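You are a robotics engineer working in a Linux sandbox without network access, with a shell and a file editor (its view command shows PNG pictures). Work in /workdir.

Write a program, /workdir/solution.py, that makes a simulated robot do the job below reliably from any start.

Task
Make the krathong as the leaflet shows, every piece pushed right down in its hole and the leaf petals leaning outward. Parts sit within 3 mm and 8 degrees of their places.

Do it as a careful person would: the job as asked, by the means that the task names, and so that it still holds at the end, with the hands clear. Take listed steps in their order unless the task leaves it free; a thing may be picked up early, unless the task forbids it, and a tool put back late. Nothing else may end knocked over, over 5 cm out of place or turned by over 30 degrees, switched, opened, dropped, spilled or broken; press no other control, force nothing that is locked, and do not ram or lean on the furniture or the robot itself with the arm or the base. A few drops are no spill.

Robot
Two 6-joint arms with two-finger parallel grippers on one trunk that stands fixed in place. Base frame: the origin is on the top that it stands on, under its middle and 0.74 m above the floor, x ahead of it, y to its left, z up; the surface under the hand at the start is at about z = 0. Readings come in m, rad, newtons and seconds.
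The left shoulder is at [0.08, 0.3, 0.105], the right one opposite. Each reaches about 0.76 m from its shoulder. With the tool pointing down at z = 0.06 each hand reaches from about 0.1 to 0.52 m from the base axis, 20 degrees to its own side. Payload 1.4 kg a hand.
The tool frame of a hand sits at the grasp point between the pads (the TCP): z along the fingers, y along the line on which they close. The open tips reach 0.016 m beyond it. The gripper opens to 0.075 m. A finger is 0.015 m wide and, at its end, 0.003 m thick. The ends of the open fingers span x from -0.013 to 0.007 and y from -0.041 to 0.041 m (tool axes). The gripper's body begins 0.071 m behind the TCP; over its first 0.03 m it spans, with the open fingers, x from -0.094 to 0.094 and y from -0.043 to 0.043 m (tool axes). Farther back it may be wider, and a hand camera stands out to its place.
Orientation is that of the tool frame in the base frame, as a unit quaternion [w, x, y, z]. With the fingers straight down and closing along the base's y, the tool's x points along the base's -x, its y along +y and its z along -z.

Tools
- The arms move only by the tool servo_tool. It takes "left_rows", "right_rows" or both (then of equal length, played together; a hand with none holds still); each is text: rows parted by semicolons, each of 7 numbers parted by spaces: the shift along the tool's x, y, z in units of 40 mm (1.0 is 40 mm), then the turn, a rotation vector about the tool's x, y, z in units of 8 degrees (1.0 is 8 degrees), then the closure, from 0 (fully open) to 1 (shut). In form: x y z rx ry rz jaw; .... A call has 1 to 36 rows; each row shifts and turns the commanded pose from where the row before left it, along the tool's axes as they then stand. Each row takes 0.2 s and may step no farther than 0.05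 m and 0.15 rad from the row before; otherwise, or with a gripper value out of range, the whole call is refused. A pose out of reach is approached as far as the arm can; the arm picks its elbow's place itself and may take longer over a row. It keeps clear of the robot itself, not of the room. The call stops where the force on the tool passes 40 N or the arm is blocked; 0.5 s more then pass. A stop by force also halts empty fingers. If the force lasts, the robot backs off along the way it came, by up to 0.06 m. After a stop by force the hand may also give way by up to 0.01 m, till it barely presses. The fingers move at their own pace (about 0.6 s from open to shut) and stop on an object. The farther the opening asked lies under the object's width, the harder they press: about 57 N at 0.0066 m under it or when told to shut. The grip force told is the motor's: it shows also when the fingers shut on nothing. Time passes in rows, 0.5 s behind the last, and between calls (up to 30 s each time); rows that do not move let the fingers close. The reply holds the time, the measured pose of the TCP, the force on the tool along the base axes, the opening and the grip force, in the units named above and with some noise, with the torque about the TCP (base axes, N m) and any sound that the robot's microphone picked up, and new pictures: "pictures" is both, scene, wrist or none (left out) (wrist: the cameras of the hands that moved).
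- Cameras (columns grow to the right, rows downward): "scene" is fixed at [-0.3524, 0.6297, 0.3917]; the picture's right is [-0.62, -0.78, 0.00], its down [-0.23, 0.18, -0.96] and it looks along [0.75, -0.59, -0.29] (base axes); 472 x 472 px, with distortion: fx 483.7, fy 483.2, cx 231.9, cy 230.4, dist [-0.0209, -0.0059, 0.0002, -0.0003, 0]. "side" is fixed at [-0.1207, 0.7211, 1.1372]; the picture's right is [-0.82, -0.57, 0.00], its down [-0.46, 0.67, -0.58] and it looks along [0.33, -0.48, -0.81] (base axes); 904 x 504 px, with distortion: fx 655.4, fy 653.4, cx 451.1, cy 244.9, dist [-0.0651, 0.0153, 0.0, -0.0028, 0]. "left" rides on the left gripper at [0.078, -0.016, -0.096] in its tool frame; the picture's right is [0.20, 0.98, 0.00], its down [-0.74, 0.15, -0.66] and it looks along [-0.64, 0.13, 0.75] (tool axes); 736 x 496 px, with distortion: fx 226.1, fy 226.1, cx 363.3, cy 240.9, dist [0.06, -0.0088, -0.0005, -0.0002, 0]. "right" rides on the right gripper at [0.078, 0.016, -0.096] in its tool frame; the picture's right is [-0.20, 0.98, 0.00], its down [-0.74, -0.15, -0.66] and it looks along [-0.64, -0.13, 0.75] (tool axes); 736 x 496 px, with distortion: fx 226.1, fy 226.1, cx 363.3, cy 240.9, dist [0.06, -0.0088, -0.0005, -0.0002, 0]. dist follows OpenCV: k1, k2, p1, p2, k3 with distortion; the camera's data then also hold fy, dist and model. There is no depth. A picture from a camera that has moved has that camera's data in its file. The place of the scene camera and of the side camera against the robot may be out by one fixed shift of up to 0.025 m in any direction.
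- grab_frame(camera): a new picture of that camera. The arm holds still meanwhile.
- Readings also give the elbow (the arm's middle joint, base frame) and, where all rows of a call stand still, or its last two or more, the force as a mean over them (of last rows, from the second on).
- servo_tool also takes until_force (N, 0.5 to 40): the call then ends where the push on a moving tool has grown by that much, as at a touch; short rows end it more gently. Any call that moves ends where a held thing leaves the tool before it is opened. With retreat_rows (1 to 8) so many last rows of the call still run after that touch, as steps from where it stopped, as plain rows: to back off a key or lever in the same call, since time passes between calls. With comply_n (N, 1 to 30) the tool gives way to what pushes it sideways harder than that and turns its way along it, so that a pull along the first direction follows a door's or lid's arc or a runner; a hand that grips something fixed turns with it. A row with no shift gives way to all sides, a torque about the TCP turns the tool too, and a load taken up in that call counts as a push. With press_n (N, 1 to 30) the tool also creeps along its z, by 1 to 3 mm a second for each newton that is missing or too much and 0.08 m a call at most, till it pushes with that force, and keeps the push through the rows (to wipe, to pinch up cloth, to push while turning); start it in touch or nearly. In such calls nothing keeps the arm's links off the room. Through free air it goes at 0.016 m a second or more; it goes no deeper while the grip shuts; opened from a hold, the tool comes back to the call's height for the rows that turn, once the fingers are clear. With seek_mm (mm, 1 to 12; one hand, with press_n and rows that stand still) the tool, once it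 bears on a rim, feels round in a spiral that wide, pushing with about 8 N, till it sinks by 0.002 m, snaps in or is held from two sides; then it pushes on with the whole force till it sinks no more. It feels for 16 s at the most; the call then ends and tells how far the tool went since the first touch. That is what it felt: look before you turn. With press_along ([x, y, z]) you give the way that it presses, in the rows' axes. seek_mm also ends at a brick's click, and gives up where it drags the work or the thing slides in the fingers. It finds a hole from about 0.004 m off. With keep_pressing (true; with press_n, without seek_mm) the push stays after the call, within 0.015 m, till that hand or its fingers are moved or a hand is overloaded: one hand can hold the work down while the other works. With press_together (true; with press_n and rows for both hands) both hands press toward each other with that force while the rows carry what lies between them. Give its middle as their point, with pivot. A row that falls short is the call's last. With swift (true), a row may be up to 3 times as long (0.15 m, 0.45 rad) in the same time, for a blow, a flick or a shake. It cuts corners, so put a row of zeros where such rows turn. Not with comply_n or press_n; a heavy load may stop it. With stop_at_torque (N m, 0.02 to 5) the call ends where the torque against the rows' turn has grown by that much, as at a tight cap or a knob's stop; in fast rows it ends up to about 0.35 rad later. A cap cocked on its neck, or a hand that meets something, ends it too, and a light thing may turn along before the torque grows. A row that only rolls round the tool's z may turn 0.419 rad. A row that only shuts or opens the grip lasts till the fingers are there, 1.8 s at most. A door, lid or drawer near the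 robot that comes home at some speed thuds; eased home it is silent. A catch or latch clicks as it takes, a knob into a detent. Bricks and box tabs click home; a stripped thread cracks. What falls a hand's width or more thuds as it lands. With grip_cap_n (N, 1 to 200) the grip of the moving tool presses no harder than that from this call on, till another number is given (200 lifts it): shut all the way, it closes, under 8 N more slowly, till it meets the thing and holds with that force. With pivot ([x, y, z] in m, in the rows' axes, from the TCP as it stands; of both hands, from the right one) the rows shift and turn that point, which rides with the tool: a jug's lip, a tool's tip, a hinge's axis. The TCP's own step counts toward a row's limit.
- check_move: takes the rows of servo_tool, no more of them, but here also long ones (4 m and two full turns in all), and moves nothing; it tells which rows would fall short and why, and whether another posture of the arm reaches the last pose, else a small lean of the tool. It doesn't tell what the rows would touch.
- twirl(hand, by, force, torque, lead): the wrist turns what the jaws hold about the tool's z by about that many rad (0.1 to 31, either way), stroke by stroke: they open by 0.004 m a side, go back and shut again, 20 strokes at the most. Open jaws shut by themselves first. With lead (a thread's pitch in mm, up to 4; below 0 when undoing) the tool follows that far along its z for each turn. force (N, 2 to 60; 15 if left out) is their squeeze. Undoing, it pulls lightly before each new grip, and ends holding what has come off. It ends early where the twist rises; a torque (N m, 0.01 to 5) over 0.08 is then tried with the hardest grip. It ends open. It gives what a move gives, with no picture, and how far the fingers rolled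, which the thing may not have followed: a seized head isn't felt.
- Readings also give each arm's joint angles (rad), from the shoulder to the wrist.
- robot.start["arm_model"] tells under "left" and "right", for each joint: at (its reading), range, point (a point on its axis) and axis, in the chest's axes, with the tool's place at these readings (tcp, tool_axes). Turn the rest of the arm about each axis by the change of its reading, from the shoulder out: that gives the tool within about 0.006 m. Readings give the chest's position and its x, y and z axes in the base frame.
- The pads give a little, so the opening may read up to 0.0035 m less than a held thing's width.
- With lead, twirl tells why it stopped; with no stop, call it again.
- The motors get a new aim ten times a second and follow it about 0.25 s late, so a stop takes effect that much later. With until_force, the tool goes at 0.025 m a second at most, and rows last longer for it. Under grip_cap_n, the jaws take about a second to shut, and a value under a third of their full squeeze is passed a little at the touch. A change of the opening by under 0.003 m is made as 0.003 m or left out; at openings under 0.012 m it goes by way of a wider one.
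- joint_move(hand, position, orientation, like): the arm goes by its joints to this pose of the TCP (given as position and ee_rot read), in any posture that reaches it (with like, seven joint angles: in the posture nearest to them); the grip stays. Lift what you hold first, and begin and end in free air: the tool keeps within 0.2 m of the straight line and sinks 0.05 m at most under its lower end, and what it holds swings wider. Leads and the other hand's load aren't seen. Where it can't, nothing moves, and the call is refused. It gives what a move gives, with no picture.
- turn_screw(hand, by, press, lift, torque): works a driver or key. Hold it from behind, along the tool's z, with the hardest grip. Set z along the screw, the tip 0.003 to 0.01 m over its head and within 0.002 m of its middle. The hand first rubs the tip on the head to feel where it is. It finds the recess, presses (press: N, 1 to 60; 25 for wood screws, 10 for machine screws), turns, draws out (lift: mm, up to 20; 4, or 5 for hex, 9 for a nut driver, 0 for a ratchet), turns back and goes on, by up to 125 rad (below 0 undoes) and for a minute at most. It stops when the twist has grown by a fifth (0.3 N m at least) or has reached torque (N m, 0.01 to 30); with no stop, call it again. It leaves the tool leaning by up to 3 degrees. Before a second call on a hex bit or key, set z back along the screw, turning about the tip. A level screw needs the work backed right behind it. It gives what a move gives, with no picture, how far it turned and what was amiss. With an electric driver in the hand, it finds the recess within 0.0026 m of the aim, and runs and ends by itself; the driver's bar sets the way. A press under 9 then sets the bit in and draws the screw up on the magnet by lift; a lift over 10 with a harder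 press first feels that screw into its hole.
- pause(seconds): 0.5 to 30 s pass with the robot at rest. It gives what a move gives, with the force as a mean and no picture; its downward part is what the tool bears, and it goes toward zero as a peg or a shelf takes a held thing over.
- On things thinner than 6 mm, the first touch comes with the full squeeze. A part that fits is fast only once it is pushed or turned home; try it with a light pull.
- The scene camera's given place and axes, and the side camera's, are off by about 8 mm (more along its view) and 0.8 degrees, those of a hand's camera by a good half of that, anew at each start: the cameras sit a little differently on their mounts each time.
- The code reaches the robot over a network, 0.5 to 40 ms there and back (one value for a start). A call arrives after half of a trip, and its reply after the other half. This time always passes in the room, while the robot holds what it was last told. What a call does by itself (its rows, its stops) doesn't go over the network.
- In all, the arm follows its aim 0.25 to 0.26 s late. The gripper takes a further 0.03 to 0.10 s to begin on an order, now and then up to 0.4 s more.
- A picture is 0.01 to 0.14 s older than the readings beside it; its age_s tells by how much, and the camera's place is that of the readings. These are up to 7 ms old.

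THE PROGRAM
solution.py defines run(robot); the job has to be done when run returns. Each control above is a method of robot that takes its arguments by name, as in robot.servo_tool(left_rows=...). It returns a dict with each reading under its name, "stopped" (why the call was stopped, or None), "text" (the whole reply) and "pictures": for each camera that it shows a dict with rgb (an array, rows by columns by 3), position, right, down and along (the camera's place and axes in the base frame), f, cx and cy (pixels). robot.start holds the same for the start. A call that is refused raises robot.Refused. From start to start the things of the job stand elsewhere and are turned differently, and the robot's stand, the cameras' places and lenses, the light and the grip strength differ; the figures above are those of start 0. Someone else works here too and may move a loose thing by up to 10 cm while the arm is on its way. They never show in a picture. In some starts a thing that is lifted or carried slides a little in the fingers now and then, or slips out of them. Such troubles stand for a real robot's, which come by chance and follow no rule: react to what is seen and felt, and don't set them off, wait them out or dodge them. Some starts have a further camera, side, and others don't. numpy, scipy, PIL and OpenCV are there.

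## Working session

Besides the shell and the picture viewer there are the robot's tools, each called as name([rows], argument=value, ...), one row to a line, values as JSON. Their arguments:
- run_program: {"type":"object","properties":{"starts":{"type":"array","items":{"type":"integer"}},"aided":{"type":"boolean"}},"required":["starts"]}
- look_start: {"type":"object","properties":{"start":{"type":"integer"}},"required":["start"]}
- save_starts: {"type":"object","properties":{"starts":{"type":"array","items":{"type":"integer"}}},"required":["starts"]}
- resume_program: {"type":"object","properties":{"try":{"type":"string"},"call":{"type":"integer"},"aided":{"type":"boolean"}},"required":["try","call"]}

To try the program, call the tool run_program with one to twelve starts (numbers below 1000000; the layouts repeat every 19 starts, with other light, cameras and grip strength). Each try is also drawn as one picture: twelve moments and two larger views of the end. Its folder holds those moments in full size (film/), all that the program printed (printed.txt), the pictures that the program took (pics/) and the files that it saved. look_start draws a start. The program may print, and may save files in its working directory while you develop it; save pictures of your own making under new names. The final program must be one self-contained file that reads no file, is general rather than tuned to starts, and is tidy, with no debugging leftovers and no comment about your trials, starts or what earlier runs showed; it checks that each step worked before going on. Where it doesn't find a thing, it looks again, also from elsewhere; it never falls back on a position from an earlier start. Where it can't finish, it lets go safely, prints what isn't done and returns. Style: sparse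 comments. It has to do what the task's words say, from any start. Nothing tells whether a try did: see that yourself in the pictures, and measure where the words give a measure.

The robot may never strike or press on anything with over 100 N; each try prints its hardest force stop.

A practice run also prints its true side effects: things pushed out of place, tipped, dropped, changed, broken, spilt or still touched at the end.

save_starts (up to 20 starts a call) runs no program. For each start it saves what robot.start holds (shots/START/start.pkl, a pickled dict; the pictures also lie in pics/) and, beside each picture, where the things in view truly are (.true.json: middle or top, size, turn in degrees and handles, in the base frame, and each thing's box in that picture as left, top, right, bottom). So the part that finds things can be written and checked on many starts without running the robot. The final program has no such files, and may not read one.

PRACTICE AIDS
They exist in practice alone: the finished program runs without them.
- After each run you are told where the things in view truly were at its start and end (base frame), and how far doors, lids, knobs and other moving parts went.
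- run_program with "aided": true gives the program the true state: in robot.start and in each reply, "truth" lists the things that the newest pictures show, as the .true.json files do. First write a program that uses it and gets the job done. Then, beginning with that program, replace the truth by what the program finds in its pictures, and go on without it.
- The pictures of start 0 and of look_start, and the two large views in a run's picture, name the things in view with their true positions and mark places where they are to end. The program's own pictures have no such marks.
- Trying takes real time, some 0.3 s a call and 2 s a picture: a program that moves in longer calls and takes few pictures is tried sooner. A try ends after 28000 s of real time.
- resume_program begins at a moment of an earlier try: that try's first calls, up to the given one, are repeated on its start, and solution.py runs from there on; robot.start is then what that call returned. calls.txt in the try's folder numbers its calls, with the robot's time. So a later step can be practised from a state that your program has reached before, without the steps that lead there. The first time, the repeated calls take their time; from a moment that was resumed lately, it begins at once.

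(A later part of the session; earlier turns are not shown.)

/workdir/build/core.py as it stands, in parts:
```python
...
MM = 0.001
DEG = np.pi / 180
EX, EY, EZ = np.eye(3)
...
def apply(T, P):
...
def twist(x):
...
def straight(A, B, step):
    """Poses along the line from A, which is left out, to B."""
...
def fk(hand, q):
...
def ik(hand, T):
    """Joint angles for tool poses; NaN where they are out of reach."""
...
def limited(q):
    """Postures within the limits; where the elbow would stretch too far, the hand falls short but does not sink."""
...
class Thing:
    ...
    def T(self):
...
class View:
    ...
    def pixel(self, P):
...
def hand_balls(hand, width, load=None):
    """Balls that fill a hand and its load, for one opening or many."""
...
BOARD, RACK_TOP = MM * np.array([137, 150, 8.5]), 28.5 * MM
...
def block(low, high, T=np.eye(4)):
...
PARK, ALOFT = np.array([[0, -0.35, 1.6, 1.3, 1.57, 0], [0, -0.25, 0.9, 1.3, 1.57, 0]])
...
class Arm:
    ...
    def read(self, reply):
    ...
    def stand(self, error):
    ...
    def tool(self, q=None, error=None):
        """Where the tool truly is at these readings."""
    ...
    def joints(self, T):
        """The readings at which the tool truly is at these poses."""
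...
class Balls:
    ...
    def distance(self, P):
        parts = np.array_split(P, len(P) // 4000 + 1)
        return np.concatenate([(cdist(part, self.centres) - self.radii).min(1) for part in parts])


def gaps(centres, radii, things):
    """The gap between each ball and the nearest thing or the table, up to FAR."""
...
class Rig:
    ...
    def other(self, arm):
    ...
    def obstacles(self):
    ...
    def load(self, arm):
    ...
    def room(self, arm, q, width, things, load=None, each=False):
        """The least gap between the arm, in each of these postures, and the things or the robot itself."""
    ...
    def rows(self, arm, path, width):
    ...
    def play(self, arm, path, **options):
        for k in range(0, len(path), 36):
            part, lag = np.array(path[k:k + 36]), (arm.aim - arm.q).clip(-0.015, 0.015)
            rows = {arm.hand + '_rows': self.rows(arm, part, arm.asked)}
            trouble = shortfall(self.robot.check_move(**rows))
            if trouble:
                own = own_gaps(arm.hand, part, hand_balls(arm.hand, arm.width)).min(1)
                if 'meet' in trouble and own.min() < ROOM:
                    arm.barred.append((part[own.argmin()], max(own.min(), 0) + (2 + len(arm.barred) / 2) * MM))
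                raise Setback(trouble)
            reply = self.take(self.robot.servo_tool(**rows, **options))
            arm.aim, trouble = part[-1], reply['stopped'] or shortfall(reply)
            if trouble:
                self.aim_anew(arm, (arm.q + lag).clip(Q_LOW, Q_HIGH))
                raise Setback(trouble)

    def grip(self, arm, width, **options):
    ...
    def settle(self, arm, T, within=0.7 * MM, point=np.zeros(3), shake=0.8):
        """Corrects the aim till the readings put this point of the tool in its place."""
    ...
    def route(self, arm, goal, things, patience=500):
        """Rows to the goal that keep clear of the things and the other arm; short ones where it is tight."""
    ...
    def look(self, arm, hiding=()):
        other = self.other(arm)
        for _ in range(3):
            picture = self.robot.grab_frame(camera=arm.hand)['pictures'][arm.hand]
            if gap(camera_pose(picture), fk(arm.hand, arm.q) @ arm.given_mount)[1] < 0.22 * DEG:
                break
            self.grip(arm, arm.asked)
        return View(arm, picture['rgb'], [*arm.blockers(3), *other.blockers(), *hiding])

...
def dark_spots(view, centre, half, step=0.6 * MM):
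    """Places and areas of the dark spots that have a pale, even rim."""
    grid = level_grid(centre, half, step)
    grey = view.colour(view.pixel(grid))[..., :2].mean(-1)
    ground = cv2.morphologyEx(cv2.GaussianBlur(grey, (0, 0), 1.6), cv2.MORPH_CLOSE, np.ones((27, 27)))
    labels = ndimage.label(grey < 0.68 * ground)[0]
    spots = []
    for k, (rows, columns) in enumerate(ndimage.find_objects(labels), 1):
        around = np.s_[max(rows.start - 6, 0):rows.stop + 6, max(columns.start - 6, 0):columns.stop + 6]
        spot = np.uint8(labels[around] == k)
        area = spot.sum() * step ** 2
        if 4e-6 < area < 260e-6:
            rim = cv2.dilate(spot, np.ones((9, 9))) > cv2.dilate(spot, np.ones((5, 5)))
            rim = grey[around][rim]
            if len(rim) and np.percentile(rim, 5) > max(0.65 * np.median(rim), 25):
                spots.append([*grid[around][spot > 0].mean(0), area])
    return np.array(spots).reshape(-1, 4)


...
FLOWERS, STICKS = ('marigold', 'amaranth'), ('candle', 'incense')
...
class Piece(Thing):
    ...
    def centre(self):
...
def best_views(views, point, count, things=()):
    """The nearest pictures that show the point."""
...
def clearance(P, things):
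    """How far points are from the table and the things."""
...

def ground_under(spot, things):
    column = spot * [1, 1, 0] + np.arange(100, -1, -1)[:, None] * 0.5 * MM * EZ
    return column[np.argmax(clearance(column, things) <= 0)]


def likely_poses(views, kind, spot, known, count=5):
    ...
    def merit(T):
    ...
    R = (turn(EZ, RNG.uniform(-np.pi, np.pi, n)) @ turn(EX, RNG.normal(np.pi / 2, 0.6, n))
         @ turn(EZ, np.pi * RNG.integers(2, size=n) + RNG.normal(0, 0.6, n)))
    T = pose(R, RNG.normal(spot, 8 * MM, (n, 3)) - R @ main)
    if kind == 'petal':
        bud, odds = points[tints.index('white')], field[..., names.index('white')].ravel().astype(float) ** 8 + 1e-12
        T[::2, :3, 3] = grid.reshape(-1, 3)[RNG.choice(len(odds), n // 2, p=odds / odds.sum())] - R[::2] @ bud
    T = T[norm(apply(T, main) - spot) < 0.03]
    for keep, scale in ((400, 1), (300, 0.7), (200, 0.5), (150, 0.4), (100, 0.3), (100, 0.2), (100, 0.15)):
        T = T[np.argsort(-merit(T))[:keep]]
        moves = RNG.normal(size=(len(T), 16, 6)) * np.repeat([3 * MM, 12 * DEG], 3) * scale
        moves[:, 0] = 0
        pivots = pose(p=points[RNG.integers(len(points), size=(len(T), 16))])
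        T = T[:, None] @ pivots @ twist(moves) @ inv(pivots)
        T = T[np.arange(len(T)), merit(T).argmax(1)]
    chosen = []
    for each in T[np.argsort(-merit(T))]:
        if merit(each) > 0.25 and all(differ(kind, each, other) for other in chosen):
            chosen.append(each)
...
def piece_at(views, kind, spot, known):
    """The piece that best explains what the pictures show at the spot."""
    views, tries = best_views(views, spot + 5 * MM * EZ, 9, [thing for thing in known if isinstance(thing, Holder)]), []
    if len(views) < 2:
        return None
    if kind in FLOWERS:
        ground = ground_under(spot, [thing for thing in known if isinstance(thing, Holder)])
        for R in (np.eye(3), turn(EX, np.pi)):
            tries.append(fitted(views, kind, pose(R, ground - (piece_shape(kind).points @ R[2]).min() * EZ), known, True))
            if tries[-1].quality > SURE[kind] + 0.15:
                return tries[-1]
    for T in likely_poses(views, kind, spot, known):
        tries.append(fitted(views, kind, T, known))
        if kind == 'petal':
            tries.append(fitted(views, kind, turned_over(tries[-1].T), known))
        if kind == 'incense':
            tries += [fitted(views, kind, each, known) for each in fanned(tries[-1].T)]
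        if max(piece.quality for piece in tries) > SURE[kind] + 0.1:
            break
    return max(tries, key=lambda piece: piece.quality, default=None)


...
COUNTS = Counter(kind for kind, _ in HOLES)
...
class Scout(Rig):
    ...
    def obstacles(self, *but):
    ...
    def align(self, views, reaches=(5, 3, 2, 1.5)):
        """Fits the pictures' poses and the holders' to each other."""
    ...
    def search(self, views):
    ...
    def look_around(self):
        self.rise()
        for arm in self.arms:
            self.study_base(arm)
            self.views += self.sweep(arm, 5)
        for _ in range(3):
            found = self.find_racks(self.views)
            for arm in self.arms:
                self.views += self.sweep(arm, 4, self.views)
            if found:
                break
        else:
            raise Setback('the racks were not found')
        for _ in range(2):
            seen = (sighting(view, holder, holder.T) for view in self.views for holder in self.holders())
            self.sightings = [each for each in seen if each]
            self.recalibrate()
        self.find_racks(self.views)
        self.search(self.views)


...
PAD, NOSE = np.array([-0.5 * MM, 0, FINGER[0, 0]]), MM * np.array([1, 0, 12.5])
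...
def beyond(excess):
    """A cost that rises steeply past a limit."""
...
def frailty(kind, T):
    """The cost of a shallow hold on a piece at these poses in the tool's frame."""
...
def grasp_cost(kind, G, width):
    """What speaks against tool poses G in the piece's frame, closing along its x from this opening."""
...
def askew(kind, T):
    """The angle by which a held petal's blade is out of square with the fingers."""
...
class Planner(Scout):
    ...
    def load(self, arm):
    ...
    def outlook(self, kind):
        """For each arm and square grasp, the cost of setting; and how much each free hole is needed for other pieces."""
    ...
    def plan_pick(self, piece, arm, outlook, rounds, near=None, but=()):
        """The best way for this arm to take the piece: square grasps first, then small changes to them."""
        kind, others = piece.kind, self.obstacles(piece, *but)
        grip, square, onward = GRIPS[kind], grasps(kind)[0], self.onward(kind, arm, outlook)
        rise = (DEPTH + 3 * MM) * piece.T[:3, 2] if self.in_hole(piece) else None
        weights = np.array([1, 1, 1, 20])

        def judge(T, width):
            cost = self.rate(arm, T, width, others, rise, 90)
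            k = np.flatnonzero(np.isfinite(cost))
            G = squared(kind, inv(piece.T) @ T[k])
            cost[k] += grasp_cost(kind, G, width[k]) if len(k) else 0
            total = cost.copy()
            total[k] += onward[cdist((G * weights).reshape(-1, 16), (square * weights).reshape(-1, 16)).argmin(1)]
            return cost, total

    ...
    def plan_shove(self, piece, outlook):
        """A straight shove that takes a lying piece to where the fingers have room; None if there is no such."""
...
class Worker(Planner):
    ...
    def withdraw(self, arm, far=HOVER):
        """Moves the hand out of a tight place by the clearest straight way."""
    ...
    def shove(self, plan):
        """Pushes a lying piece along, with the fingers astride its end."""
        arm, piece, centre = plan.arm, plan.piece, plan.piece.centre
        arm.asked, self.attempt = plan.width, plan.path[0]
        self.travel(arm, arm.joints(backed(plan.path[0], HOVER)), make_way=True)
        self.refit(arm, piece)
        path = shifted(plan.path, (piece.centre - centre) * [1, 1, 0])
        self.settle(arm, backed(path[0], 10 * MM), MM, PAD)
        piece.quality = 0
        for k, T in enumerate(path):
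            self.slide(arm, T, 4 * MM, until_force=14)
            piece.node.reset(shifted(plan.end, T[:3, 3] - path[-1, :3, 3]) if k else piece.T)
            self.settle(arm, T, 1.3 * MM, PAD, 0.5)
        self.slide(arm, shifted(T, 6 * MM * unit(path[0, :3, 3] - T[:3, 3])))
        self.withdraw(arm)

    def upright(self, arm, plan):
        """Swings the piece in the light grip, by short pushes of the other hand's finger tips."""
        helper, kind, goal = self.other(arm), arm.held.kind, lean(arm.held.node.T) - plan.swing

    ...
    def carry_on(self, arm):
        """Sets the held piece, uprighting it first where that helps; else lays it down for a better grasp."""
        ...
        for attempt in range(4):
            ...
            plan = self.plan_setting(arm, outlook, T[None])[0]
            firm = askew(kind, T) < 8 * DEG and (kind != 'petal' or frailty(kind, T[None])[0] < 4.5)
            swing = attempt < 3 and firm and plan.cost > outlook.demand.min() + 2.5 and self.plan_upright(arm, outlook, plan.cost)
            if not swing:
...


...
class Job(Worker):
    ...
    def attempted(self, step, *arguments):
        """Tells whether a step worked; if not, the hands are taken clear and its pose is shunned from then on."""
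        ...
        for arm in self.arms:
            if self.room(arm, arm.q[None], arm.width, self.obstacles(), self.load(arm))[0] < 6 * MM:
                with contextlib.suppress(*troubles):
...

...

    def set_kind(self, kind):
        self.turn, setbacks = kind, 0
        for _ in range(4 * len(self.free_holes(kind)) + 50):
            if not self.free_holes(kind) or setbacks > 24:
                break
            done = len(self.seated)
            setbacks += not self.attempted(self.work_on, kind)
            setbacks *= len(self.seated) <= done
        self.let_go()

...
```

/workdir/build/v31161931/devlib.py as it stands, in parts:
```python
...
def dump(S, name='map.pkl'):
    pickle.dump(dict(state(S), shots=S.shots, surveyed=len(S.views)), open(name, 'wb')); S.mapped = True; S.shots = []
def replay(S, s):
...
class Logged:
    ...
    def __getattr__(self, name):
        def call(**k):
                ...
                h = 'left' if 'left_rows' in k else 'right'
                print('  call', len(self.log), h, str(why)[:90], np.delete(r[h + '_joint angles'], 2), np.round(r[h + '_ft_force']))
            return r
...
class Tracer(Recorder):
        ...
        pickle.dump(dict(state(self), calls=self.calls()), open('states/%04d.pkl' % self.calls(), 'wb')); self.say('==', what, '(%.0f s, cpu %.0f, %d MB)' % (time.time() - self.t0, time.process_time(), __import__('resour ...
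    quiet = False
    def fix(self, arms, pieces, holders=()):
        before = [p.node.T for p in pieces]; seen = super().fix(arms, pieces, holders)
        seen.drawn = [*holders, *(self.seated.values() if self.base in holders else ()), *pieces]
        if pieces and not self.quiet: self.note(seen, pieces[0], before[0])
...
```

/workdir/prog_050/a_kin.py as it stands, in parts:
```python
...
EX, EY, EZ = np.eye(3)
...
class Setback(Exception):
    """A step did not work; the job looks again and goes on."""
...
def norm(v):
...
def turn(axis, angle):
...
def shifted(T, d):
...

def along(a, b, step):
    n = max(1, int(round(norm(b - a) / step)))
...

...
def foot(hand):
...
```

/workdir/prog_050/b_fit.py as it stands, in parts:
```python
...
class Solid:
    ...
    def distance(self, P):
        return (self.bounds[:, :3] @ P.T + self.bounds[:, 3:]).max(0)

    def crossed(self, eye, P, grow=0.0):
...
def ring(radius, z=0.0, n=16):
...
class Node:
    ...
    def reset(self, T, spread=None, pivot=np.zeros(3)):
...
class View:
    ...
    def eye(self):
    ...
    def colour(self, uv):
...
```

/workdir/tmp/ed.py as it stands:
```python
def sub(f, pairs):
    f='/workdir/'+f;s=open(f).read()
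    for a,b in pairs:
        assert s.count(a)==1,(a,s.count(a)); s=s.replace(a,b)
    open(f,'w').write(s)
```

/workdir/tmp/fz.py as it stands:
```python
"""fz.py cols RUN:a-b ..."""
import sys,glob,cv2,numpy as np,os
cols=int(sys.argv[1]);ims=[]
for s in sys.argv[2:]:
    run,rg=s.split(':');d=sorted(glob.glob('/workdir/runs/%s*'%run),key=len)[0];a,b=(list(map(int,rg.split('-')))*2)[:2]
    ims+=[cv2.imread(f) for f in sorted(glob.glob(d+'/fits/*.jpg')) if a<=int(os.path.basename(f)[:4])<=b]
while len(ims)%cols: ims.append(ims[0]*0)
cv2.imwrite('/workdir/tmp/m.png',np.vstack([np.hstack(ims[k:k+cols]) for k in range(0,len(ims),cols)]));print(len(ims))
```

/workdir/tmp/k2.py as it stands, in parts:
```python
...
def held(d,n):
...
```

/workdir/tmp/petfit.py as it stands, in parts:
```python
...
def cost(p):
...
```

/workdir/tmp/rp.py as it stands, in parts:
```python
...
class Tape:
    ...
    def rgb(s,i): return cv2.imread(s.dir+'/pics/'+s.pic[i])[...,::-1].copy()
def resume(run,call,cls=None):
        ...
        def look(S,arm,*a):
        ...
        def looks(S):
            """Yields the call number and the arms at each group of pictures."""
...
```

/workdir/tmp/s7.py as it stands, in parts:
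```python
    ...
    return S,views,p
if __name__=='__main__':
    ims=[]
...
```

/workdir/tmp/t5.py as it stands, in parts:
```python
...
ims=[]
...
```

```bash
cd /workdir/tmp; cat > u5.py <<'EOF'
from rp import *
run,call,a,b,hand=sys.argv[1],int(sys.argv[2]),int(sys.argv[3]),int(sys.argv[4]),sys.argv[5]
S=resume(run,call,Job);arm=getattr(S,hand);L=S.tape.log;T=fk(hand,arm.aim)
for i in range(call,b):
    name,k,r=L[i]
    if name!='servo_tool' or hand+'_rows' not in k: continue
    for row in k[hand+'_rows'].split(';'):
        v=np.array(row.split(),float);T=T@twist(v[:6]*np.repeat([.04,8*DEG],3))
    arm.read(r)
    if i>=a: print(i+1,(T[:3,3]*1e3).round(1),'err',((fk(hand,arm.q)[:3,3]-T[:3,3])*1e3).round(1),'dq',(1e3*(arm.q-ik(hand,T))).round(0),'F',np.round(r[hand+'_ft_force']),'M',r[hand+'_moment'],'w%.0f'%(arm.width*1e3))
EOF
python u5.py 050_start37 1492 1498 1527 left; cat ../prog/c_model.py | sed -n 1,140p; python fz.py 4 050_start37:1490-1545 
```

```text
1499 [150.2 276.5  27.8] err [ 0.5 -1.  -0.5] dq [ 8. -0.  1. -3. -2. 10.] F [-0.  1. -0.] M [-0.03, 0.03, -0.01] w26
1501 [149.9 277.2  28.2] err [-0.1 -0.3 -0.3] dq [ 2. -3.  2. -1. -1.  6.] F [-1. -0.  0.] M [0.0, -0.03, 0.02] w26
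1503 [145.9 279.4  19.3] err [ 0.7 -1.5  1.4] dq [ 8. -5. -4.  6. -5.  9.] F [ 1. -1.  3.] M [0.02, 0.04, 0.0] w26
1505 [145.9 279.4  19.3] err [ 0.6 -1.3  1.5] dq [ 6. -5. -5.  7. -4.  7.] F [ 1. -0.  1.] M [-0.02, 0.05, -0.01] w26
1507 [142.1 331.   19.6] err [ 0.6 -5.   1.4] dq [ 12.  -5.  -4.  10. -23.   5.] F [-2. -2.  2.] M [-0.08, 0.02, 0.02] w26
1509 [142.1 331.   19.6] err [ 0.7 -4.6  1.6] dq [ 14.   1.  -7.  13. -20.  13.] F [-3.  2. -2.] M [-0.03, -0.09, -0.03] w26
1511 [141.8 334.1  18.2] err [ 0.4 -5.4  2.8] dq [ 10.   3. -11.  21. -26.   7.] F [ 0. -1.  2.] M [-0.01, 0.01, 0.01] w26
1513 [141.9 335.2  17.3] err [ 0.2 -6.4  3.7] dq [ 16.  -3. -12.  26. -28.   8.] F [-0. -0.  2.] M [-0.06, -0.01, -0.01] w26
1515 [142.  336.   16.6] err [ 0.1 -6.9  4.3] dq [ 18.  -5. -13.  31. -30.  14.] F [ 1. -0.  5.] M [-0.04, -0.05, 0.0] w26
1517 [138.4 379.3  16.8] err [ -4.  -13.7   4.5] dq [ 13. -10.  -5.  56. -51.   4.] F [-0. -2.  2.] M [-0.02, 0.05, -0.05] w26
1519 [138.4 379.3  16.8] err [ -3.3 -13.2   4.2] dq [ 13.  -0.  -9.  53. -51.  -3.] F [ 0. -1.  4.] M [-0.11, -0.04, -0.02] w26
1521 [140.9 381.4  15.8] err [ -5.3 -14.8   5. ] dq [ 15.  -5.  -7.  62. -52.  -6.] F [ 1. -2.  4.] M [-0.06, -0.01, -0.02] w26
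1523 [142.5 381.3  15.2] err [ -6.5 -15.1   5.6] dq [ 17.  -3.  -8.  69. -49.  -1.] F [-1. -2.  4.] M [-0.19, -0.02, -0.02] w26
1525 [143.7 381.3  14.7] err [ -7.4 -15.    6. ] dq [ 17.  -3.  -8.  73. -46.  -1.] F [-0. -1.  6.] M [-0.14, 0.01, -0.03] w26
1527 [155.2 369.3  41.7] err [ 0.  -0.7 -1.5] dq [ 9.  0.  6. -4.  4. 15.] F [-1. -0. -1.] M [0.03, -0.03, 0.0] w26

# ---------------------------------------------------------------- the gripper and the things of the job

# Cuts through a finger: z, x of its back, and y of its inner and outer face beyond half the opening.
FINGER = MM * np.array([[16, -4, 0, 3], [13, -8, 0, 3.5], [1, -17, 0.5, 5.5], [-8, -24, 1, 7.5], [-20, -33, 1.6, 11],
                        [-38, -53, 2.6, 17], [-54, -82, 3.5, 24], [-61, -94, 4, 24], [-70, -94, 4, 24]])
FINGER_FRONT = 6.5 * MM


@functools.lru_cache(None)
def gripper_at(half):
    solids = [Solid(box((-0.094, -0.045, -0.085), (0.005, 0.045, -0.07)))]
    for s in (-1, 1):
        for cuts in (FINGER[:4], FINGER[3:6], FINGER[5:]):
            solids.append(Solid([[x, s * (half + y), z] for z, back, *faces in cuts
                                 for x in (back, FINGER_FRONT) for y in faces]))
    return Shape(solids)


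def gripper(width):
    return gripper_at(round(width / 2, 4))


def finger_balls():
    balls, z = [], FINGER[0, 0] - 1.6 * MM
    while z > FINGER[-1, 0]:
        back, inner, outer = (np.interp(-z, -FINGER[:, 0], FINGER[:, k]) for k in (1, 2, 3))
        r = (outer - inner) / 2
        xs = np.linspace(back + r, FINGER_FRONT - r, int((FINGER_FRONT - back - 2 * r) / (1.5 * r + MM)) + 2)
        balls += [[x, inner + r, z, r + 0.05 * max(0, 5 * MM - z)] for x in xs]
        z -= 1.4 * r + 0.7 * MM
    return np.array(balls)


FINGER_BALLS = finger_balls()
BODY_BALLS = MM * np.array([[x, y, -79, 13] for x in range(-86, 0, 16) for y in range(-36, 37, 18)]
                           + [[-44, 0, z, 35] for z in range(-112, -180, -22)]
                           + [[x, -x / 5, -118, 10] for x in range(-5, 70, 12)] + [[88, -18, -110, 24]])


def hand_balls(hand, width, load=None):
    """Balls that fill a hand and its load, for one opening or many."""
    fixed = np.vstack([BODY_BALLS * [1, SIDE[hand], 1, 1]] + ([] if load is None else [load]))
    finger = FINGER_BALLS + np.multiply.outer(width, [[0, 0.5, 0, 0]])
    return np.concatenate([finger, finger * [1, -1, 1, 1], np.broadcast_to(fixed, np.shape(width) + fixed.shape)], -2)


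BASE_TOP, BASE_RADIUS, BASE_COLOUR = 40 * MM, 92 * MM, (150, 148, 112)


def circle_of(kind, radius, count, start=0.0):
    angles = start + 2 * np.pi * np.arange(count) / count
    return [(kind, pose(turn(EZ, a - np.pi / 2), radius * polar(a))) for a in angles]


# A hole's frame lies in the base's top, with its y pointing outward.
HOLES = (circle_of('marigold', 49 * MM, 3, np.pi / 3) + circle_of('amaranth', 54 * MM, 3)
         + circle_of('petal', 81 * MM, 9) + circle_of('candle', 0, 1) + circle_of('incense', 27 * MM, 3))
MOUTHS = {'marigold': ring(3.5 * MM, n=10), 'amaranth': ring(2.85 * MM, n=8), 'candle': ring(6.25 * MM),
          'incense': ring(2.15 * MM, n=8),
          'petal': MM * np.array([[10.25, -2.35, 0], [10.25, 2.35, 0], [-10.25, 2.35, 0], [-10.25, -2.35, 0]])}


@functools.lru_cache(None)
def base_shape(filled=()):
    marks = [(apply(T, MOUTHS[kind]), EZ, 'dark') for k, (kind, T) in enumerate(HOLES) if k not in filled]
    return Shape([Solid(lathe([(BASE_RADIUS, -BASE_TOP), (BASE_RADIUS, 0)], 36))], marks)


def mirrored(half):
    half = np.array(half, float)
    return np.vstack([half, half[::-1] * [-1, 1, 1]])


# A piece's frame is that of its hole when it is right down. Parts are given in mm.
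PETAL_LAYERS = [[(17, 3.4, 0.7), (16.9, 5, 12.3), (1.3, 15.8, 49.3)], [(9.5, 4.6, 0.8), (9.3, 6.6, 12.5), (0.5, 12.2, 30.3)],
                [(17.5, -3.7, 0.5), (16.5, 0.5, 25.4)], [(9.9, -4.7, 0.7), (8.8, -2, 17.3)]]
PARTS = {
    'petal': [('green', box((-10, -1.5, -16.4), (10, 1.5, 1))),
              ('green', mirrored([(23.2, -2.3, 0), (23.2, 2.3, 0), (23.4, 1, 27.5), (23.4, 4.9, 27.5),
                                  (2.3, 16.1, 64.2), (2.3, 18.3, 64.2)])),
              ('white', lathe([(2, -3.2), (3.6, -0.7), (2.9, 1.6), (0.4, 4.1)], 8) + [0, 19.1, 67.4])],
    'marigold': [('green', lathe([(3.1, -16), (3.1, 2)], 10)), ('green', lathe([(5.2, 0.3), (7.8, 5)], 10)),
                 ('orange', lathe([(7, 5), (16.6, 9.5), (18.8, 14.2), (17, 21.5), (9.8, 26.8), (3, 28.7)], 14))],
    'amaranth': [('green', lathe([(2.55, -16.2), (2.55, 2)], 10)), ('green', lathe([(2.55, -1.5), (6.2, 3.6)], 10)),
                 ('purple', lathe([(5.3, 2.3), (12.2, 9.1), (13.1, 13.6), (10.9, 20.3), (6.2, 25.8)], 12))],
    'candle': [('yellow', lathe([(6.4, -18), (6.4, 72.4)], 14)), ('white', lathe([(1, 72.4), (1, 81)], 6))],
    'incense': [('red', lathe([(2.08, -18.4), (2.08, 13.5)], 10)), ('tan', lathe([(2.02, 13.5), (2.02, 105.2)], 10))]}


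@functools.lru_cache(None)
def piece_shape(kind, squash=1.0):
    """A piece, narrowed along its x as in a grip."""
    scale, marks = MM * np.array([squash, 1, 1]), []
    for k, layer in enumerate(PETAL_LAYERS if kind == 'petal' else ()):
        corners = mirrored(layer)[::-1 if k < 2 else 1] * scale
        marks.append((corners, unit(np.cross(corners, np.roll(corners, -1, 0)).sum(0)), 'light'))
    band = ring(2.05 * MM, 13.5 * MM, 24)
    for ends in zip(np.roll(band, -1, 0), band) if kind == 'incense' else ():
        marks.append((np.array(ends), unit(sum(ends) * [1, 1, 0]), 'band'))
    return Shape([Solid(points * scale, colour) for colour, points in PARTS[kind]], marks)


BOARD, RACK_TOP = MM * np.array([137, 150, 8.5]), 28.5 * MM
# A rack's bars: place, length, the kind of each hole, and the holes' spacing.
RACKS = {'left': [(x * MM, 250 * MM, ['petal'] * 3, 85 * MM) for x in (-85, 0, 85)],
         'right': [(-85 * MM, 230 * MM, ['marigold'] * 3, 80 * MM), (0, 230 * MM, ['amaranth'] * 3, 80 * MM),
                   (85 * MM, 250 * MM, ['incense'] * 3 + ['candle'], 60 * MM)]}


def rack_holes(side):
    return [(kind, pose(turn(EZ, -np.pi / 2), (x, (k - (len(kinds) - 1) / 2) * spacing, RACK_TOP)))
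            for x, _, kinds, spacing in RACKS[side] for k, kind in enumerate(kinds)]


@functools.lru_cache(None)
def rack_shape(side):
    tops = [np.array([[1, 1, 0], [-1, 1, 0], [-1, -1, 0], [1, -1, 0]]) * [13 * MM, length / 2, 0] + [x, 0, RACK_TOP]
            for x, length, _, _ in RACKS[side]]
    solids = [Solid(box(-BOARD * [1, 1, 0], BOARD), 'pale')] + [Solid(np.vstack([top, top * [1, 1, 0]])) for top in tops]
    marks = [(top, EZ, 'light') for top in tops] + [(apply(T, MOUTHS[kind]), EZ, 'dark') for kind, T in rack_holes(side)]
    return Shape(solids, marks, 7 * MM)


class Holder(Thing):
    """The base or a rack."""

    def __init__(self, shape, holes, T, spread=None):
        super().__init__(shape, T, spread)
        self.holes = holes


def block(low, high, T=np.eye(4)):
    return Thing(Shape([Solid(box(low, high))]), T)


# The trunk's pole and foot, and the arms' plates and feet.
STAND = [Thing(Shape([Solid(lathe([(r, 0), (r, top)], 8) - 0.03 * EX)])) for r, top in ((0.025, 1), (0.055, 0.07))]
STAND += [block((0.025, y - half, -0.01), (0.095, y + half, top))
          for y in (-0.3, 0.3) for half, top in ((0.1, 0.004), (0.035, 0.06))]
4
```

```bash
cd /workdir/tmp; cat > u6.py <<'EOF'
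from rp import *
import sys
def ortho_(v,c,half,n=400,z=0.002):
    g=np.linspace(-half,half,n);P=np.array([c[0],c[1],z])-g[:,None,None]*EX-g[None,:,None]*EY
    im=cv2.remap(np.ascontiguousarray(v.rgb[...,::-1]),v.pixel(P).astype(np.float32),None,cv2.INTER_CUBIC)
    return (255*(im/255.)**.6).astype(np.uint8)
S=resume('050_start37',1540,Job);ims=[];c=np.array([.11,.33,0]);half=.13
print(S.left.error[6:12]*1e3,S.right.error[6:12]*1e3)
def px(P): return np.int32(np.c_[(c[1]-P[:,1]+half),(c[0]-P[:,0]+half)]/(2*half)*399)
for n,arms in S.looks():
    if n>1860: break
    if n not in (1564,1582,1678,1710,1749,1807): continue
    v=S.look(arms[0]);S.align([v]);im=ortho_(v,c,half)
    P=np.array([[.025,.2,0],[.095,.2,0],[.095,.4,0],[.025,.4,0]])
    cv2.polylines(im,[px(P)],True,(0,0,255));cv2.polylines(im,[px(apply(S.left.stand(S.left.error),P))],True,(0,255,255))
    cv2.polylines(im,[px(apply(S.racks[0].T,BOARD*np.array([[1,1,0],[-1,1,0],[-1,-1,0],[1,-1,0]])))],True,(255,255,0));ims.append(im)
cv2.imwrite('m.png',np.vstack([np.hstack(ims[:3]),np.hstack(ims[3:6])]))
EOF
python u6.py
```

```text
[  3.13   1.74  -1.48   7.75 -12.61   4.55] [ -2.43  -2.75  -2.99  -0.67 -19.97   0.08]
```

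View /workdir/tmp/m.png

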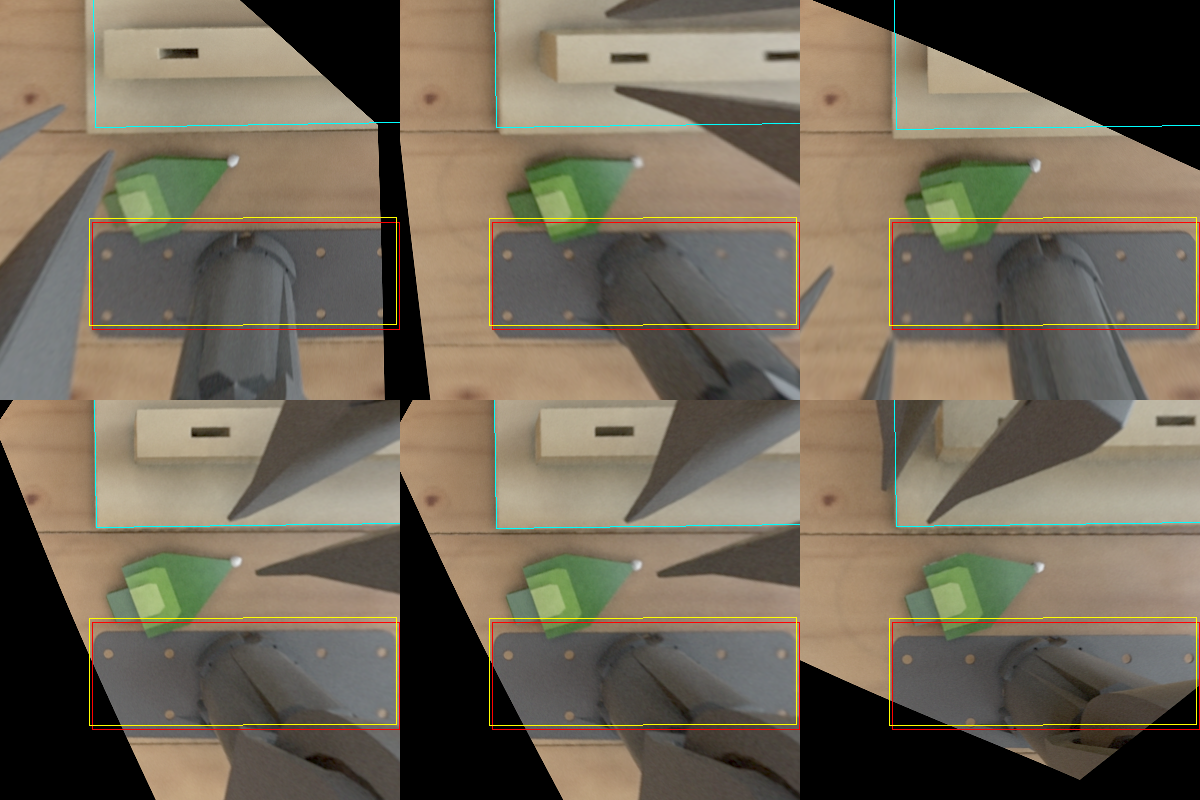

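```bash
cd /workdir/tmp; cat > u7.py <<'EOF'
from rp import *
import time
class J(Job):
    def slide(S,arm,T,*a,**k):
        q=limited(arm.joints(T));print('   way',((T[:3,3]-arm.tool()[:3,3])*1e3).round(0),end=' ')
        path=arm.joints(straight(arm.tool(),T,2*MM));print('least %.1f'%(1e3*S.room(arm,path,arm.width,S.obstacles(),S.load(arm)).min()));arm.q=arm.aim=q
for rep in range(3):
    S=resume('050_start33',894,J);arm=S.right
    if not rep: print([(p.kind[:3],p.centre.round(3)) for p in S.loose if p.kind!='petal'],arm.tool(),(arm.tool()@arm.held.node.T)[:3,3])
    for k in range(4):
        t=time.process_time()
        r=S.room(arm,arm.q[None],arm.width,S.obstacles(),S.load(arm))[0];ok=S.route(arm,PARK,S.obstacles(),200) is not None
        print('room %.1f'%(r*1e3),ok,'%.1f s'%(time.process_time()-t))
        if ok: break
        S.withdraw(arm,.03)
EOF
python u7.py
```

```text
[('inc', array([ 0.43, -0.24,  0.07])), ('inc', array([ 0.43, -0.3 ,  0.07])), ('can', array([ 0.43, -0.12,  0.06])), ('inc', array([ 0.43, -0.18,  0.07]))] [[ 0.39  0.84  0.39  0.45]
 [ 0.64 -0.55  0.54 -0.27]
 [ 0.67  0.04 -0.74  0.08]
 [ 0.    0.    0.    1.  ]] [ 0.45 -0.26  0.05]
room 8.1 False 2.6 s
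   way [ 0.  0. 30.] least 8.0
room 8.6 False 2.5 s
   way [ 0.  0. 30.] least 8.7
room 9.0 True 0.0 s
room 8.1 False 2.4 s
   way [ 0.  0. 30.] least 8.0
room 8.6 False 2.5 s
   way [ 0.  0. 30.] least 8.7
room 9.0 True 0.1 s
room 8.1 False 3.0 s
   way [ 0.  0. 30.] least 8.0
room 8.6 False 2.5 s
   way [ 0.  0. 30.] least 8.7
room 9.0 True 0.0 s
```

```bash
cd /workdir; awk '$1>=255 && $1<=575' runs/050_start33/log.txt | grep -v "hole" | cut -c1-150; cd tmp; python fz.py 8 050_start33:260-290 050_start33:440-575
```

```text
256   fix-seated 2 q0.65 n111 [-0.1 0.2 1.8|-1.9 0.8 0.3]
257 == pick marigold [ 0.38 -0.15  0.03] tilt 0 by right  lean -32 risk 0.3 cost 1.0 (556 s, cpu 81, 615 MB)
266   fix mar q0.51 moved [1.5 -0.9 0.2|0.3 -0.0 0.3] dr 1.1 sh0.84/155
271   fix mar q0.42 moved [-0.5 0.3 -0.0|1.0 -0.9 -0.4] dr 0.6 sh0.78/97
285   closed marigold False s47.3/0.0 s44.2/0.1 s35.3/0.4 s47.3/0.1 s44.5/0.1 s47.3/0.0 s44.5/0.0 s0.0/1.5
286 !! SETBACK the fingers missed the marigold < work_on pick pick
298   closer [ 0.38 -0.15  0.03] (0.06,) [('inc', '0.57', 2), ('can', '0.86', 0), ('ama', '0.76', 0), ('ama', '0.56', 75), ('inc', '0.69', 0), ('mar',
299 == pick marigold [ 0.11 -0.27  0.01] tilt 58 by right  lean -31 risk 0.4 cost 1.1 (640 s, cpu 93, 631 MB)
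302   fix mar q0.66 moved [0.8 -0.5 -0.3|0.8 2.0 -1.1] dr 0.8 sh0.85/87
307   fix mar q0.56 moved [-0.2 -0.3 -0.5|0.2 2.4 -0.3] dr 1.1 sh0.83/26
316   closed marigold True s46.8/0.1 s35.0/11.7 s46.8/0.0 s34.2/1.0 s34.2/1.4
319   fix mar q0.69 moved [-1.5 -0.1 -0.4|-2.5 3.6 -0.9] dr 0.0 w34.2 f1.5 l-27 
320 == set marigold in 1 by right lean -27 (669 s, cpu 95, 631 MB)
354 ++ SEATED 1 marigold
358   fix-seated 1 q0.62 n124 [0.0 0.1 1.1|-0.2 -1.1 0.2]
359 == pick marigold [ 0.39 -0.15  0.02] tilt 57 by right  lean 69 risk 2.1 cost 5.0 (746 s, cpu 104, 631 MB)
362   fix mar q0.81 moved [0.2 -0.1 0.2|-0.4 1.1 0.4] dr 0.9 sh0.80/195
367   fix mar q0.78 moved [0.3 0.3 -0.5|0.0 -0.7 -0.5] dr 0.7 sh0.79/183
380   closed marigold True s47.0/0.1 s34.2/1.1 s34.2/0.8
383   fix mar q0.70 moved [-0.1 0.4 0.3|2.3 0.3 -0.2] dr 0.0 w34.2 f0.8 l67 
384 == upright marigold by right lean 67 swing 100 cost 2.0 at [ 0.26 -0.13  0.14] (780 s, cpu 106, 631 MB)
391   fix mar q0.77 moved [0.1 -1.1 0.4|-5.2 0.3 -0.3] dr 1.1 1.1 w34.2 f1.0 l72 
397   fix mar q0.68 moved [-0.1 0.1 0.1|-0.4 -0.0 -0.5] dr 0.5 0.5 w34.2 f0.7 l72 
403   fix mar q0.54 moved [0.2 0.6 0.7|-1.6 -1.2 -0.3] dr 0.3 0.3 w34.2 f0.8 l39 
409   fix mar q0.47 moved [-0.1 -0.7 -0.2|-8.1 1.4 -0.1] dr 0.4 0.4 w34.2 f0.8 l23 
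415   fix mar q0.51 moved [-0.2 -0.9 -1.0|-10.7 0.5 -0.5] dr 0.2 0.2 w34.2 f1.2 l5 
421   fix mar q0.38 moved [-0.7 -0.9 0.5|-3.9 1.1 -0.8] dr 0.6 0.6 w34.2 f0.7 l-9 
430   fix mar q0.60 moved [-0.1 -0.1 -0.1|-0.0 -0.3 -0.7] dr 0.2 0.2 w34.2 f0.8 l-9 
430   lean now -9 hold 0.2
431 == upright marigold by right lean -9 swing -41 cost 1.2 at [ 0.26 -0.29  0.09] (868 s, cpu 113, 631 MB)
438   fix mar q0.62 moved [0.0 0.0 0.1|-0.2 -0.2 -1.1] dr 1.8 1.8 w34.2 f1.4 l-9 
444   fix mar q0.57 moved [0.1 0.1 -0.0|-0.1 -0.3 -0.7] dr 0.6 0.6 w34.2 f0.4 l-9 
450   fix mar q0.50 moved [-0.9 -0.8 0.8|-9.8 1.6 -0.3] dr 0.8 0.8 w34.2 f1.1 l21 
456   fix mar q0.51 moved [-1.0 -0.0 0.4|0.4 3.1 -0.2] dr 0.6 0.6 w34.2 f1.2 l31 
460   fix mar q0.71 moved [-0.3 2.1 -0.3|-10.8 0.1 -1.1] dr 0.3 0.3 w34.2 f0.6 l42 
460   lean now 42 hold -3.5
461 == upright marigold by right lean 42 swing 90 cost 1.8 at [ 0.3  -0.22  0.14] (922 s, cpu 118, 631 MB)
472   fix mar q0.63 moved [1.0 -0.5 -0.7|-0.4 -4.9 0.7] dr 1.9 1.9 w34.2 f1.1 l42 
480   fix mar q0.63 moved [0.2 -0.1 -0.2|0.4 -1.5 0.5] dr 0.4 0.4 w34.2 f0.7 l42 
487 !! SETBACK the marigold has left the fingers < work_on carry_on upright upright check_hold check_hold
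503   closer [ 0.32 -0.22  0.13] (0.06,) [('inc', '0.57', 2), ('inc', '0.69', 0), ('ama', '0.77', 71), ('mar', '0.78', 132)]
504 == pick marigold [ 0.29 -0.23  0.03] tilt 132 by right  lean -145 risk 1.2 cost 5.0 (1020 s, cpu 131, 632 MB)
509   fix mar q0.67 moved [-0.5 0.0 -0.6|-0.0 0.0 0.3] dr 0.9 sh0.86/169
516   fix mar q0.63 moved [-0.3 -0.2 -0.5|-1.1 0.5 0.9] dr 0.8 sh0.78/154
529   closed marigold True s47.3/0.1 s44.2/0.4 s35.6/0.7 s47.6/0.0 s44.5/0.1 s47.6/0.1 s44.5/0.0 s38.6/0.8 s38.6/1.1
533 !! SETBACK the marigold has left the fingers < work_on pick pick check_hold check_hold
547   closer [ 0.3  -0.22  0.06] (0.06,) [('inc', '0.57', 2), ('ama', '0.77', 71), ('mar', '0.74', 133)]
548 == pick marigold [ 0.29 -0.23  0.03] tilt 133 by right  lean 122 risk 1.7 cost 5.4 (1108 s, cpu 141, 632 MB)
551   fix mar q0.84 moved [0.1 0.1 -0.1|0.8 1.4 1.3] dr 1.3 sh0.82/212
556   fix mar q0.73 moved [-0.0 -0.8 0.7|-0.4 0.1 0.8] dr 0.2 sh0.77/192
568   closed marigold True s46.5/0.0 s43.7/0.0 s46.5/0.0 s43.7/0.1 s34.7/0.8 s34.7/0.8
571   fix mar q0.73 moved [0.3 0.1 -0.7|2.0 -1.2 0.2] dr 0.0 w34.7 f0.8 l120 
572 == lay down marigold by right (1138 s, cpu 144, 632 MB)
24
```

```bash
cd /workdir; cat > tmp/e_b.py <<'EOF'
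from ed import sub
sub('prog/a_kin.py',[]) if False else None
sub('prog/b_fit.py',[]) if False else None
import re
def anywhere(pairs):
    import glob
    for old,new in pairs:
        hits=[f for f in sorted(glob.glob('/workdir/prog/*.py')) if old in open(f).read()]
        assert len(hits)==1 and open(hits[0]).read().count(old)==1,(hits,old)
        s=open(hits[0]).read();open(hits[0],'w').write(s.replace(old,new))
if __name__=='__main__':
  anywhere([
("""        return (self.bounds[:, :3] @ P.T + self.bounds[:, 3:]).max(0)
""","""        return piecemeal(lambda part: (self.bounds[:, :3] @ part.T + self.bounds[:, 3:]).max(0), P)
"""),
("""        parts = np.array_split(P, len(P) // 4000 + 1)
        return np.concatenate([(cdist(part, self.centres) - self.radii).min(1) for part in parts])
""","""        return piecemeal(lambda part: (cdist(part, self.centres) - self.radii).min(1), P)
"""),
("""def along(a, b, step):""","""def piecemeal(function, rows, most=4000):
    return np.concatenate([function(rows[k:k + most]) for k in range(0, max(len(rows), 1), most)])


def along(a, b, step):"""),
("""    grey = view.colour(view.pixel(grid))[..., :2].mean(-1)
""","""    grey = piecemeal(lambda part: view.colour(view.pixel(part))[..., :2].mean(-1), grid, 100)
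"""),
("""        T = T[np.argsort(-merit(T))[:keep]]
""","""        T = T[np.argsort(-piecemeal(merit, T))[:keep]]
"""),
("""def ground_under(spot, things):
    column = spot * [1, 1, 0] + np.arange(100, -1, -1)[:, None] * 0.5 * MM * EZ
    return column[np.argmax(clearance(column, things) <= 0)]
""","""def grounds_under(spot, things):
    \"\"\"The places on which a piece near the spot may stand: at an edge there are two.\"\"\"
    heights = np.arange(100, -1, -1) * 0.5 * MM
    columns = spot * [1, 1, 0] + ring(5 * MM, n=6)[:, None] + heights[:, None] * EZ
    return spot * [1, 1, 0] + heights[np.unique(np.argmax(clearance(columns, things) <= 0, 1)), None] * EZ
"""),
("""        ground = ground_under(spot, [thing for thing in known if isinstance(thing, Holder)])
        for R in (np.eye(3), turn(EX, np.pi)):
""","""        for R, ground in itertools.product((np.eye(3), turn(EX, np.pi)), grounds_under(spot, holders)):
"""),
("""    views, tries = best_views(views, spot + 5 * MM * EZ, 9, [thing for thing in known if isinstance(thing, Holder)]), []
""","""    holders = [thing for thing in known if isinstance(thing, Holder)]
    views, tries = best_views(views, spot + 5 * MM * EZ, 9, holders), []
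"""),
("""STAND += [block((0.025, y - half, -0.01), (0.095, y + half, top))
          for y in (-0.3, 0.3) for half, top in ((0.1, 0.004), (0.035, 0.06))]
""","""STAND += [block((0.025, y - half, -0.01), (0.097, y + half, top))
          for y in (-0.3, 0.3) for half, top in ((0.1, 0.015), (0.035, 0.06))]
"""),
("""        self.search(self.views)
""","""        views, self.views, self.sightings = self.views, [], []
        self.search(views)
"""),
("""            cost[k] += grasp_cost(kind, G, width[k]) if len(k) else 0
""","""            if len(k):
                between = gaps(apply(T[k], shut[:, :3]), shut[:, 3], sticks).min(1)
                cost[k] += grasp_cost(kind, G, width[k]) + beyond(-between - 0.7 * MM)
"""),
("""        weights = np.array([1, 1, 1, 20])
""","""        weights, shut = np.array([1, 1, 1, 20]), hand_balls(arm.hand, grip.width)
        sticks = [other for other in self.loose if other in others and other.kind in STICKS]
"""),
("""            firm = askew(kind, T) < 8 * DEG and (kind != 'petal' or frailty(kind, T[None])[0] < 4.5)
""","""            firm = askew(kind, T) < 8 * DEG and frailty(kind, T[None])[0] < (4.5 if kind == 'petal' else 9)
"""),
("""self.load(arm))[0] < 6 * MM:""","""self.load(arm))[0] < 15 * MM:"""),
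("""        for k, T in enumerate(path):
            self.slide(arm, T, 4 * MM, until_force=14)
            piece.node.reset(shifted(plan.end, T[:3, 3] - path[-1, :3, 3]) if k else piece.T)
            self.settle(arm, T, 1.3 * MM, PAD, 0.5)
""","""        for k, T in enumerate(path):
            # Near its foot, an arm's friction reads as a large force.
            self.slide(arm, T, 4 * MM, 0.5, until_force=min(8 + 2.2 / norm(T[:3, 3] - foot(arm.hand)), 39))
            piece.node.reset(shifted(plan.end, T[:3, 3] - path[-1, :3, 3]) if k else piece.T)
            miss = apply(T, PAD) - apply(arm.tool(), PAD)
            if norm(miss) > (12 if k else 4) * MM:
                raise Setback('the %s does not slide' % piece.kind)
            # Tips that lag behind rub on the table.
            arm.lead[2] += 1.5 * MM if norm(miss[:2]) > 4 * MM else 0.5 * miss[2].clip(-1.5 * MM, 3 * MM)
"""),
("""    def set_kind(self, kind):
""","""    def set_kind(self, kind, patience):
"""),
("""setbacks > 24:""","""setbacks > patience:"""),
("""            setbacks += not self.attempted(self.work_on, kind)
""","""            if not self.attempted(self.work_on, kind):
                setbacks += 1 if any(piece and piece.kind == kind for piece in self.loose + [arm.held for arm in self.arms]) else 5
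"""),
("""        for _ in range(3):
            for kind in COUNTS:
                self.set_kind(kind)
""","""        for patience in (30, 8, 4):
            for kind in COUNTS:
                self.set_kind(kind, patience)
"""),
])
EOF
cd tmp; python e_b.py && cd .. && ./mk.sh && cd tmp && python u4.py
```

```text
base 96.15625
restored 169.49609375 30
racks 187.7421875
search 224.36328125 40.931809398
cal 224.79296875
marigold 262.16796875
petal 262.16796875
249.23046875 299.56640625 60.64057728
{'search': 79, 'plan_shove': 78, 'find_racks': 65, 'locate_leaflet': 65, 'choose': 62, 'room': 62, 'find_pieces': 52, 'gaps': 51, 'outlook': 44, 'own_gaps': 43, 'locate_rack': 36, 'viewpoints': 35, 'likely_poses': 33, 'field': 31, 'locate_base': 31, 'dark_spots': 31, 'in_sight': 26, 'votes': 25, 'grasps': 9, 'distance': 7, 'piece_balls': 7, 'fit': 4, 'calibrate': 1, 'sighting': 1}
```

```bash
cd /workdir; cat > tmp/e_c.py <<'EOF'
from e_b import anywhere
anywhere([("""            self.slide(arm, T, 4 * MM, 0.5, until_force=min(8 + 2.2 / norm(T[:3, 3] - foot(arm.hand)), 39))
            piece.node.reset(shifted(plan.end, T[:3, 3] - path[-1, :3, 3]) if k else piece.T)
""","""            self.slide(arm, T, 4 * MM, until_force=min(8 + 2.5 / norm(T[:3, 3] - foot(arm.hand)), 39))
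            self.slide(arm, T, shake=0.5)
            piece.node.reset(shifted(plan.end, T[:3, 3] - path[-1, :3, 3]) if k else piece.T)
""")])
s=open('/workdir/dev/devlib.py').read()
s=s.replace("surveyed=len(S.views))","surveyed=getattr(S, 'surveyed', len(S.views)))").replace("    quiet = False\n","    quiet = False\n    def search(self, views):\n        self.__dict__.setdefault('surveyed', len(views)); return super().search(views)\n")
open('/workdir/dev/devlib.py','w').write(s)
EOF
cd tmp; python e_c.py; cd ..; ./mk.sh; cd tmp; cat > u8.py <<'EOF'
from rp import *
import time
for run,call in (('050_start37',1454),('050_start37',1492),('050_start37',1540),('050_start37',1648)):
    S=resume(run,call,Job);S.turn='petal';o=S.outlook('petal');p=[p for p in S.loose if p.kind=='petal'][0]
    for rep in range(3):
        t=time.process_time();plan=S.plan_shove(p,o)
        print(call,p.centre.round(3),'->',None if not plan else (plan.arm.hand,'%.1f'%plan.cost,apply(plan.end,p.shape.hull.centre)[:2].round(3),plan.path[0,:3,3].round(3),plan.path[0,:3,2].round(2),plan.width),'%.0f s'%(time.process_time()-t))
    pl=[S.plan_pick(p,a,o,12) for a in S.arms];print('  pick risk',[round(x.risk,1) for x in pl])
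EOF
python u8.py
```

```text
1454 [0.14 0.31 0.  ] -> ('left', '10.0', array([0.13, 0.43]), array([0.14, 0.28, 0.02]), array([-0.39,  0.  , -0.92]), np.float64(0.026000000000000002)) 5 s
1454 [0.14 0.31 0.  ] -> None 5 s
1454 [0.14 0.31 0.  ] -> ('left', '11.9', array([0.14, 0.41]), array([0.14, 0.28, 0.02]), array([-0.39,  0.1 , -0.91]), np.float64(0.026000000000000002)) 5 s
  pick risk [np.float64(inf), np.float64(inf)]
1492 [0.14 0.31 0.  ] -> ('left', '12.1', array([0.13, 0.42]), array([0.14, 0.28, 0.02]), array([-0.38,  0.01, -0.92]), np.float64(0.026000000000000002)) 5 s
1492 [0.14 0.31 0.  ] -> ('left', '14.6', array([0.13, 0.42]), array([0.14, 0.28, 0.02]), array([-0.39, -0.01, -0.92]), np.float64(0.026000000000000002)) 5 s
1492 [0.14 0.31 0.  ] -> None 5 s
  pick risk [np.float64(inf), np.float64(inf)]
1540 [0.12 0.35 0.  ] -> None 4 s
1540 [0.12 0.35 0.  ] -> None 5 s
1540 [0.12 0.35 0.  ] -> ('left', '13.8', array([0.11, 0.43]), array([0.14, 0.32, 0.02]), array([-0.4 ,  0.01, -0.92]), np.float64(0.026000000000000002)) 4 s
  pick risk [np.float64(53.9), np.float64(inf)]
1648 [0.12 0.35 0.  ] -> None 4 s
1648 [0.12 0.35 0.  ] -> None 4 s
1648 [0.12 0.35 0.  ] -> None 4 s
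  pick risk [np.float64(28.1), np.float64(inf)]
```

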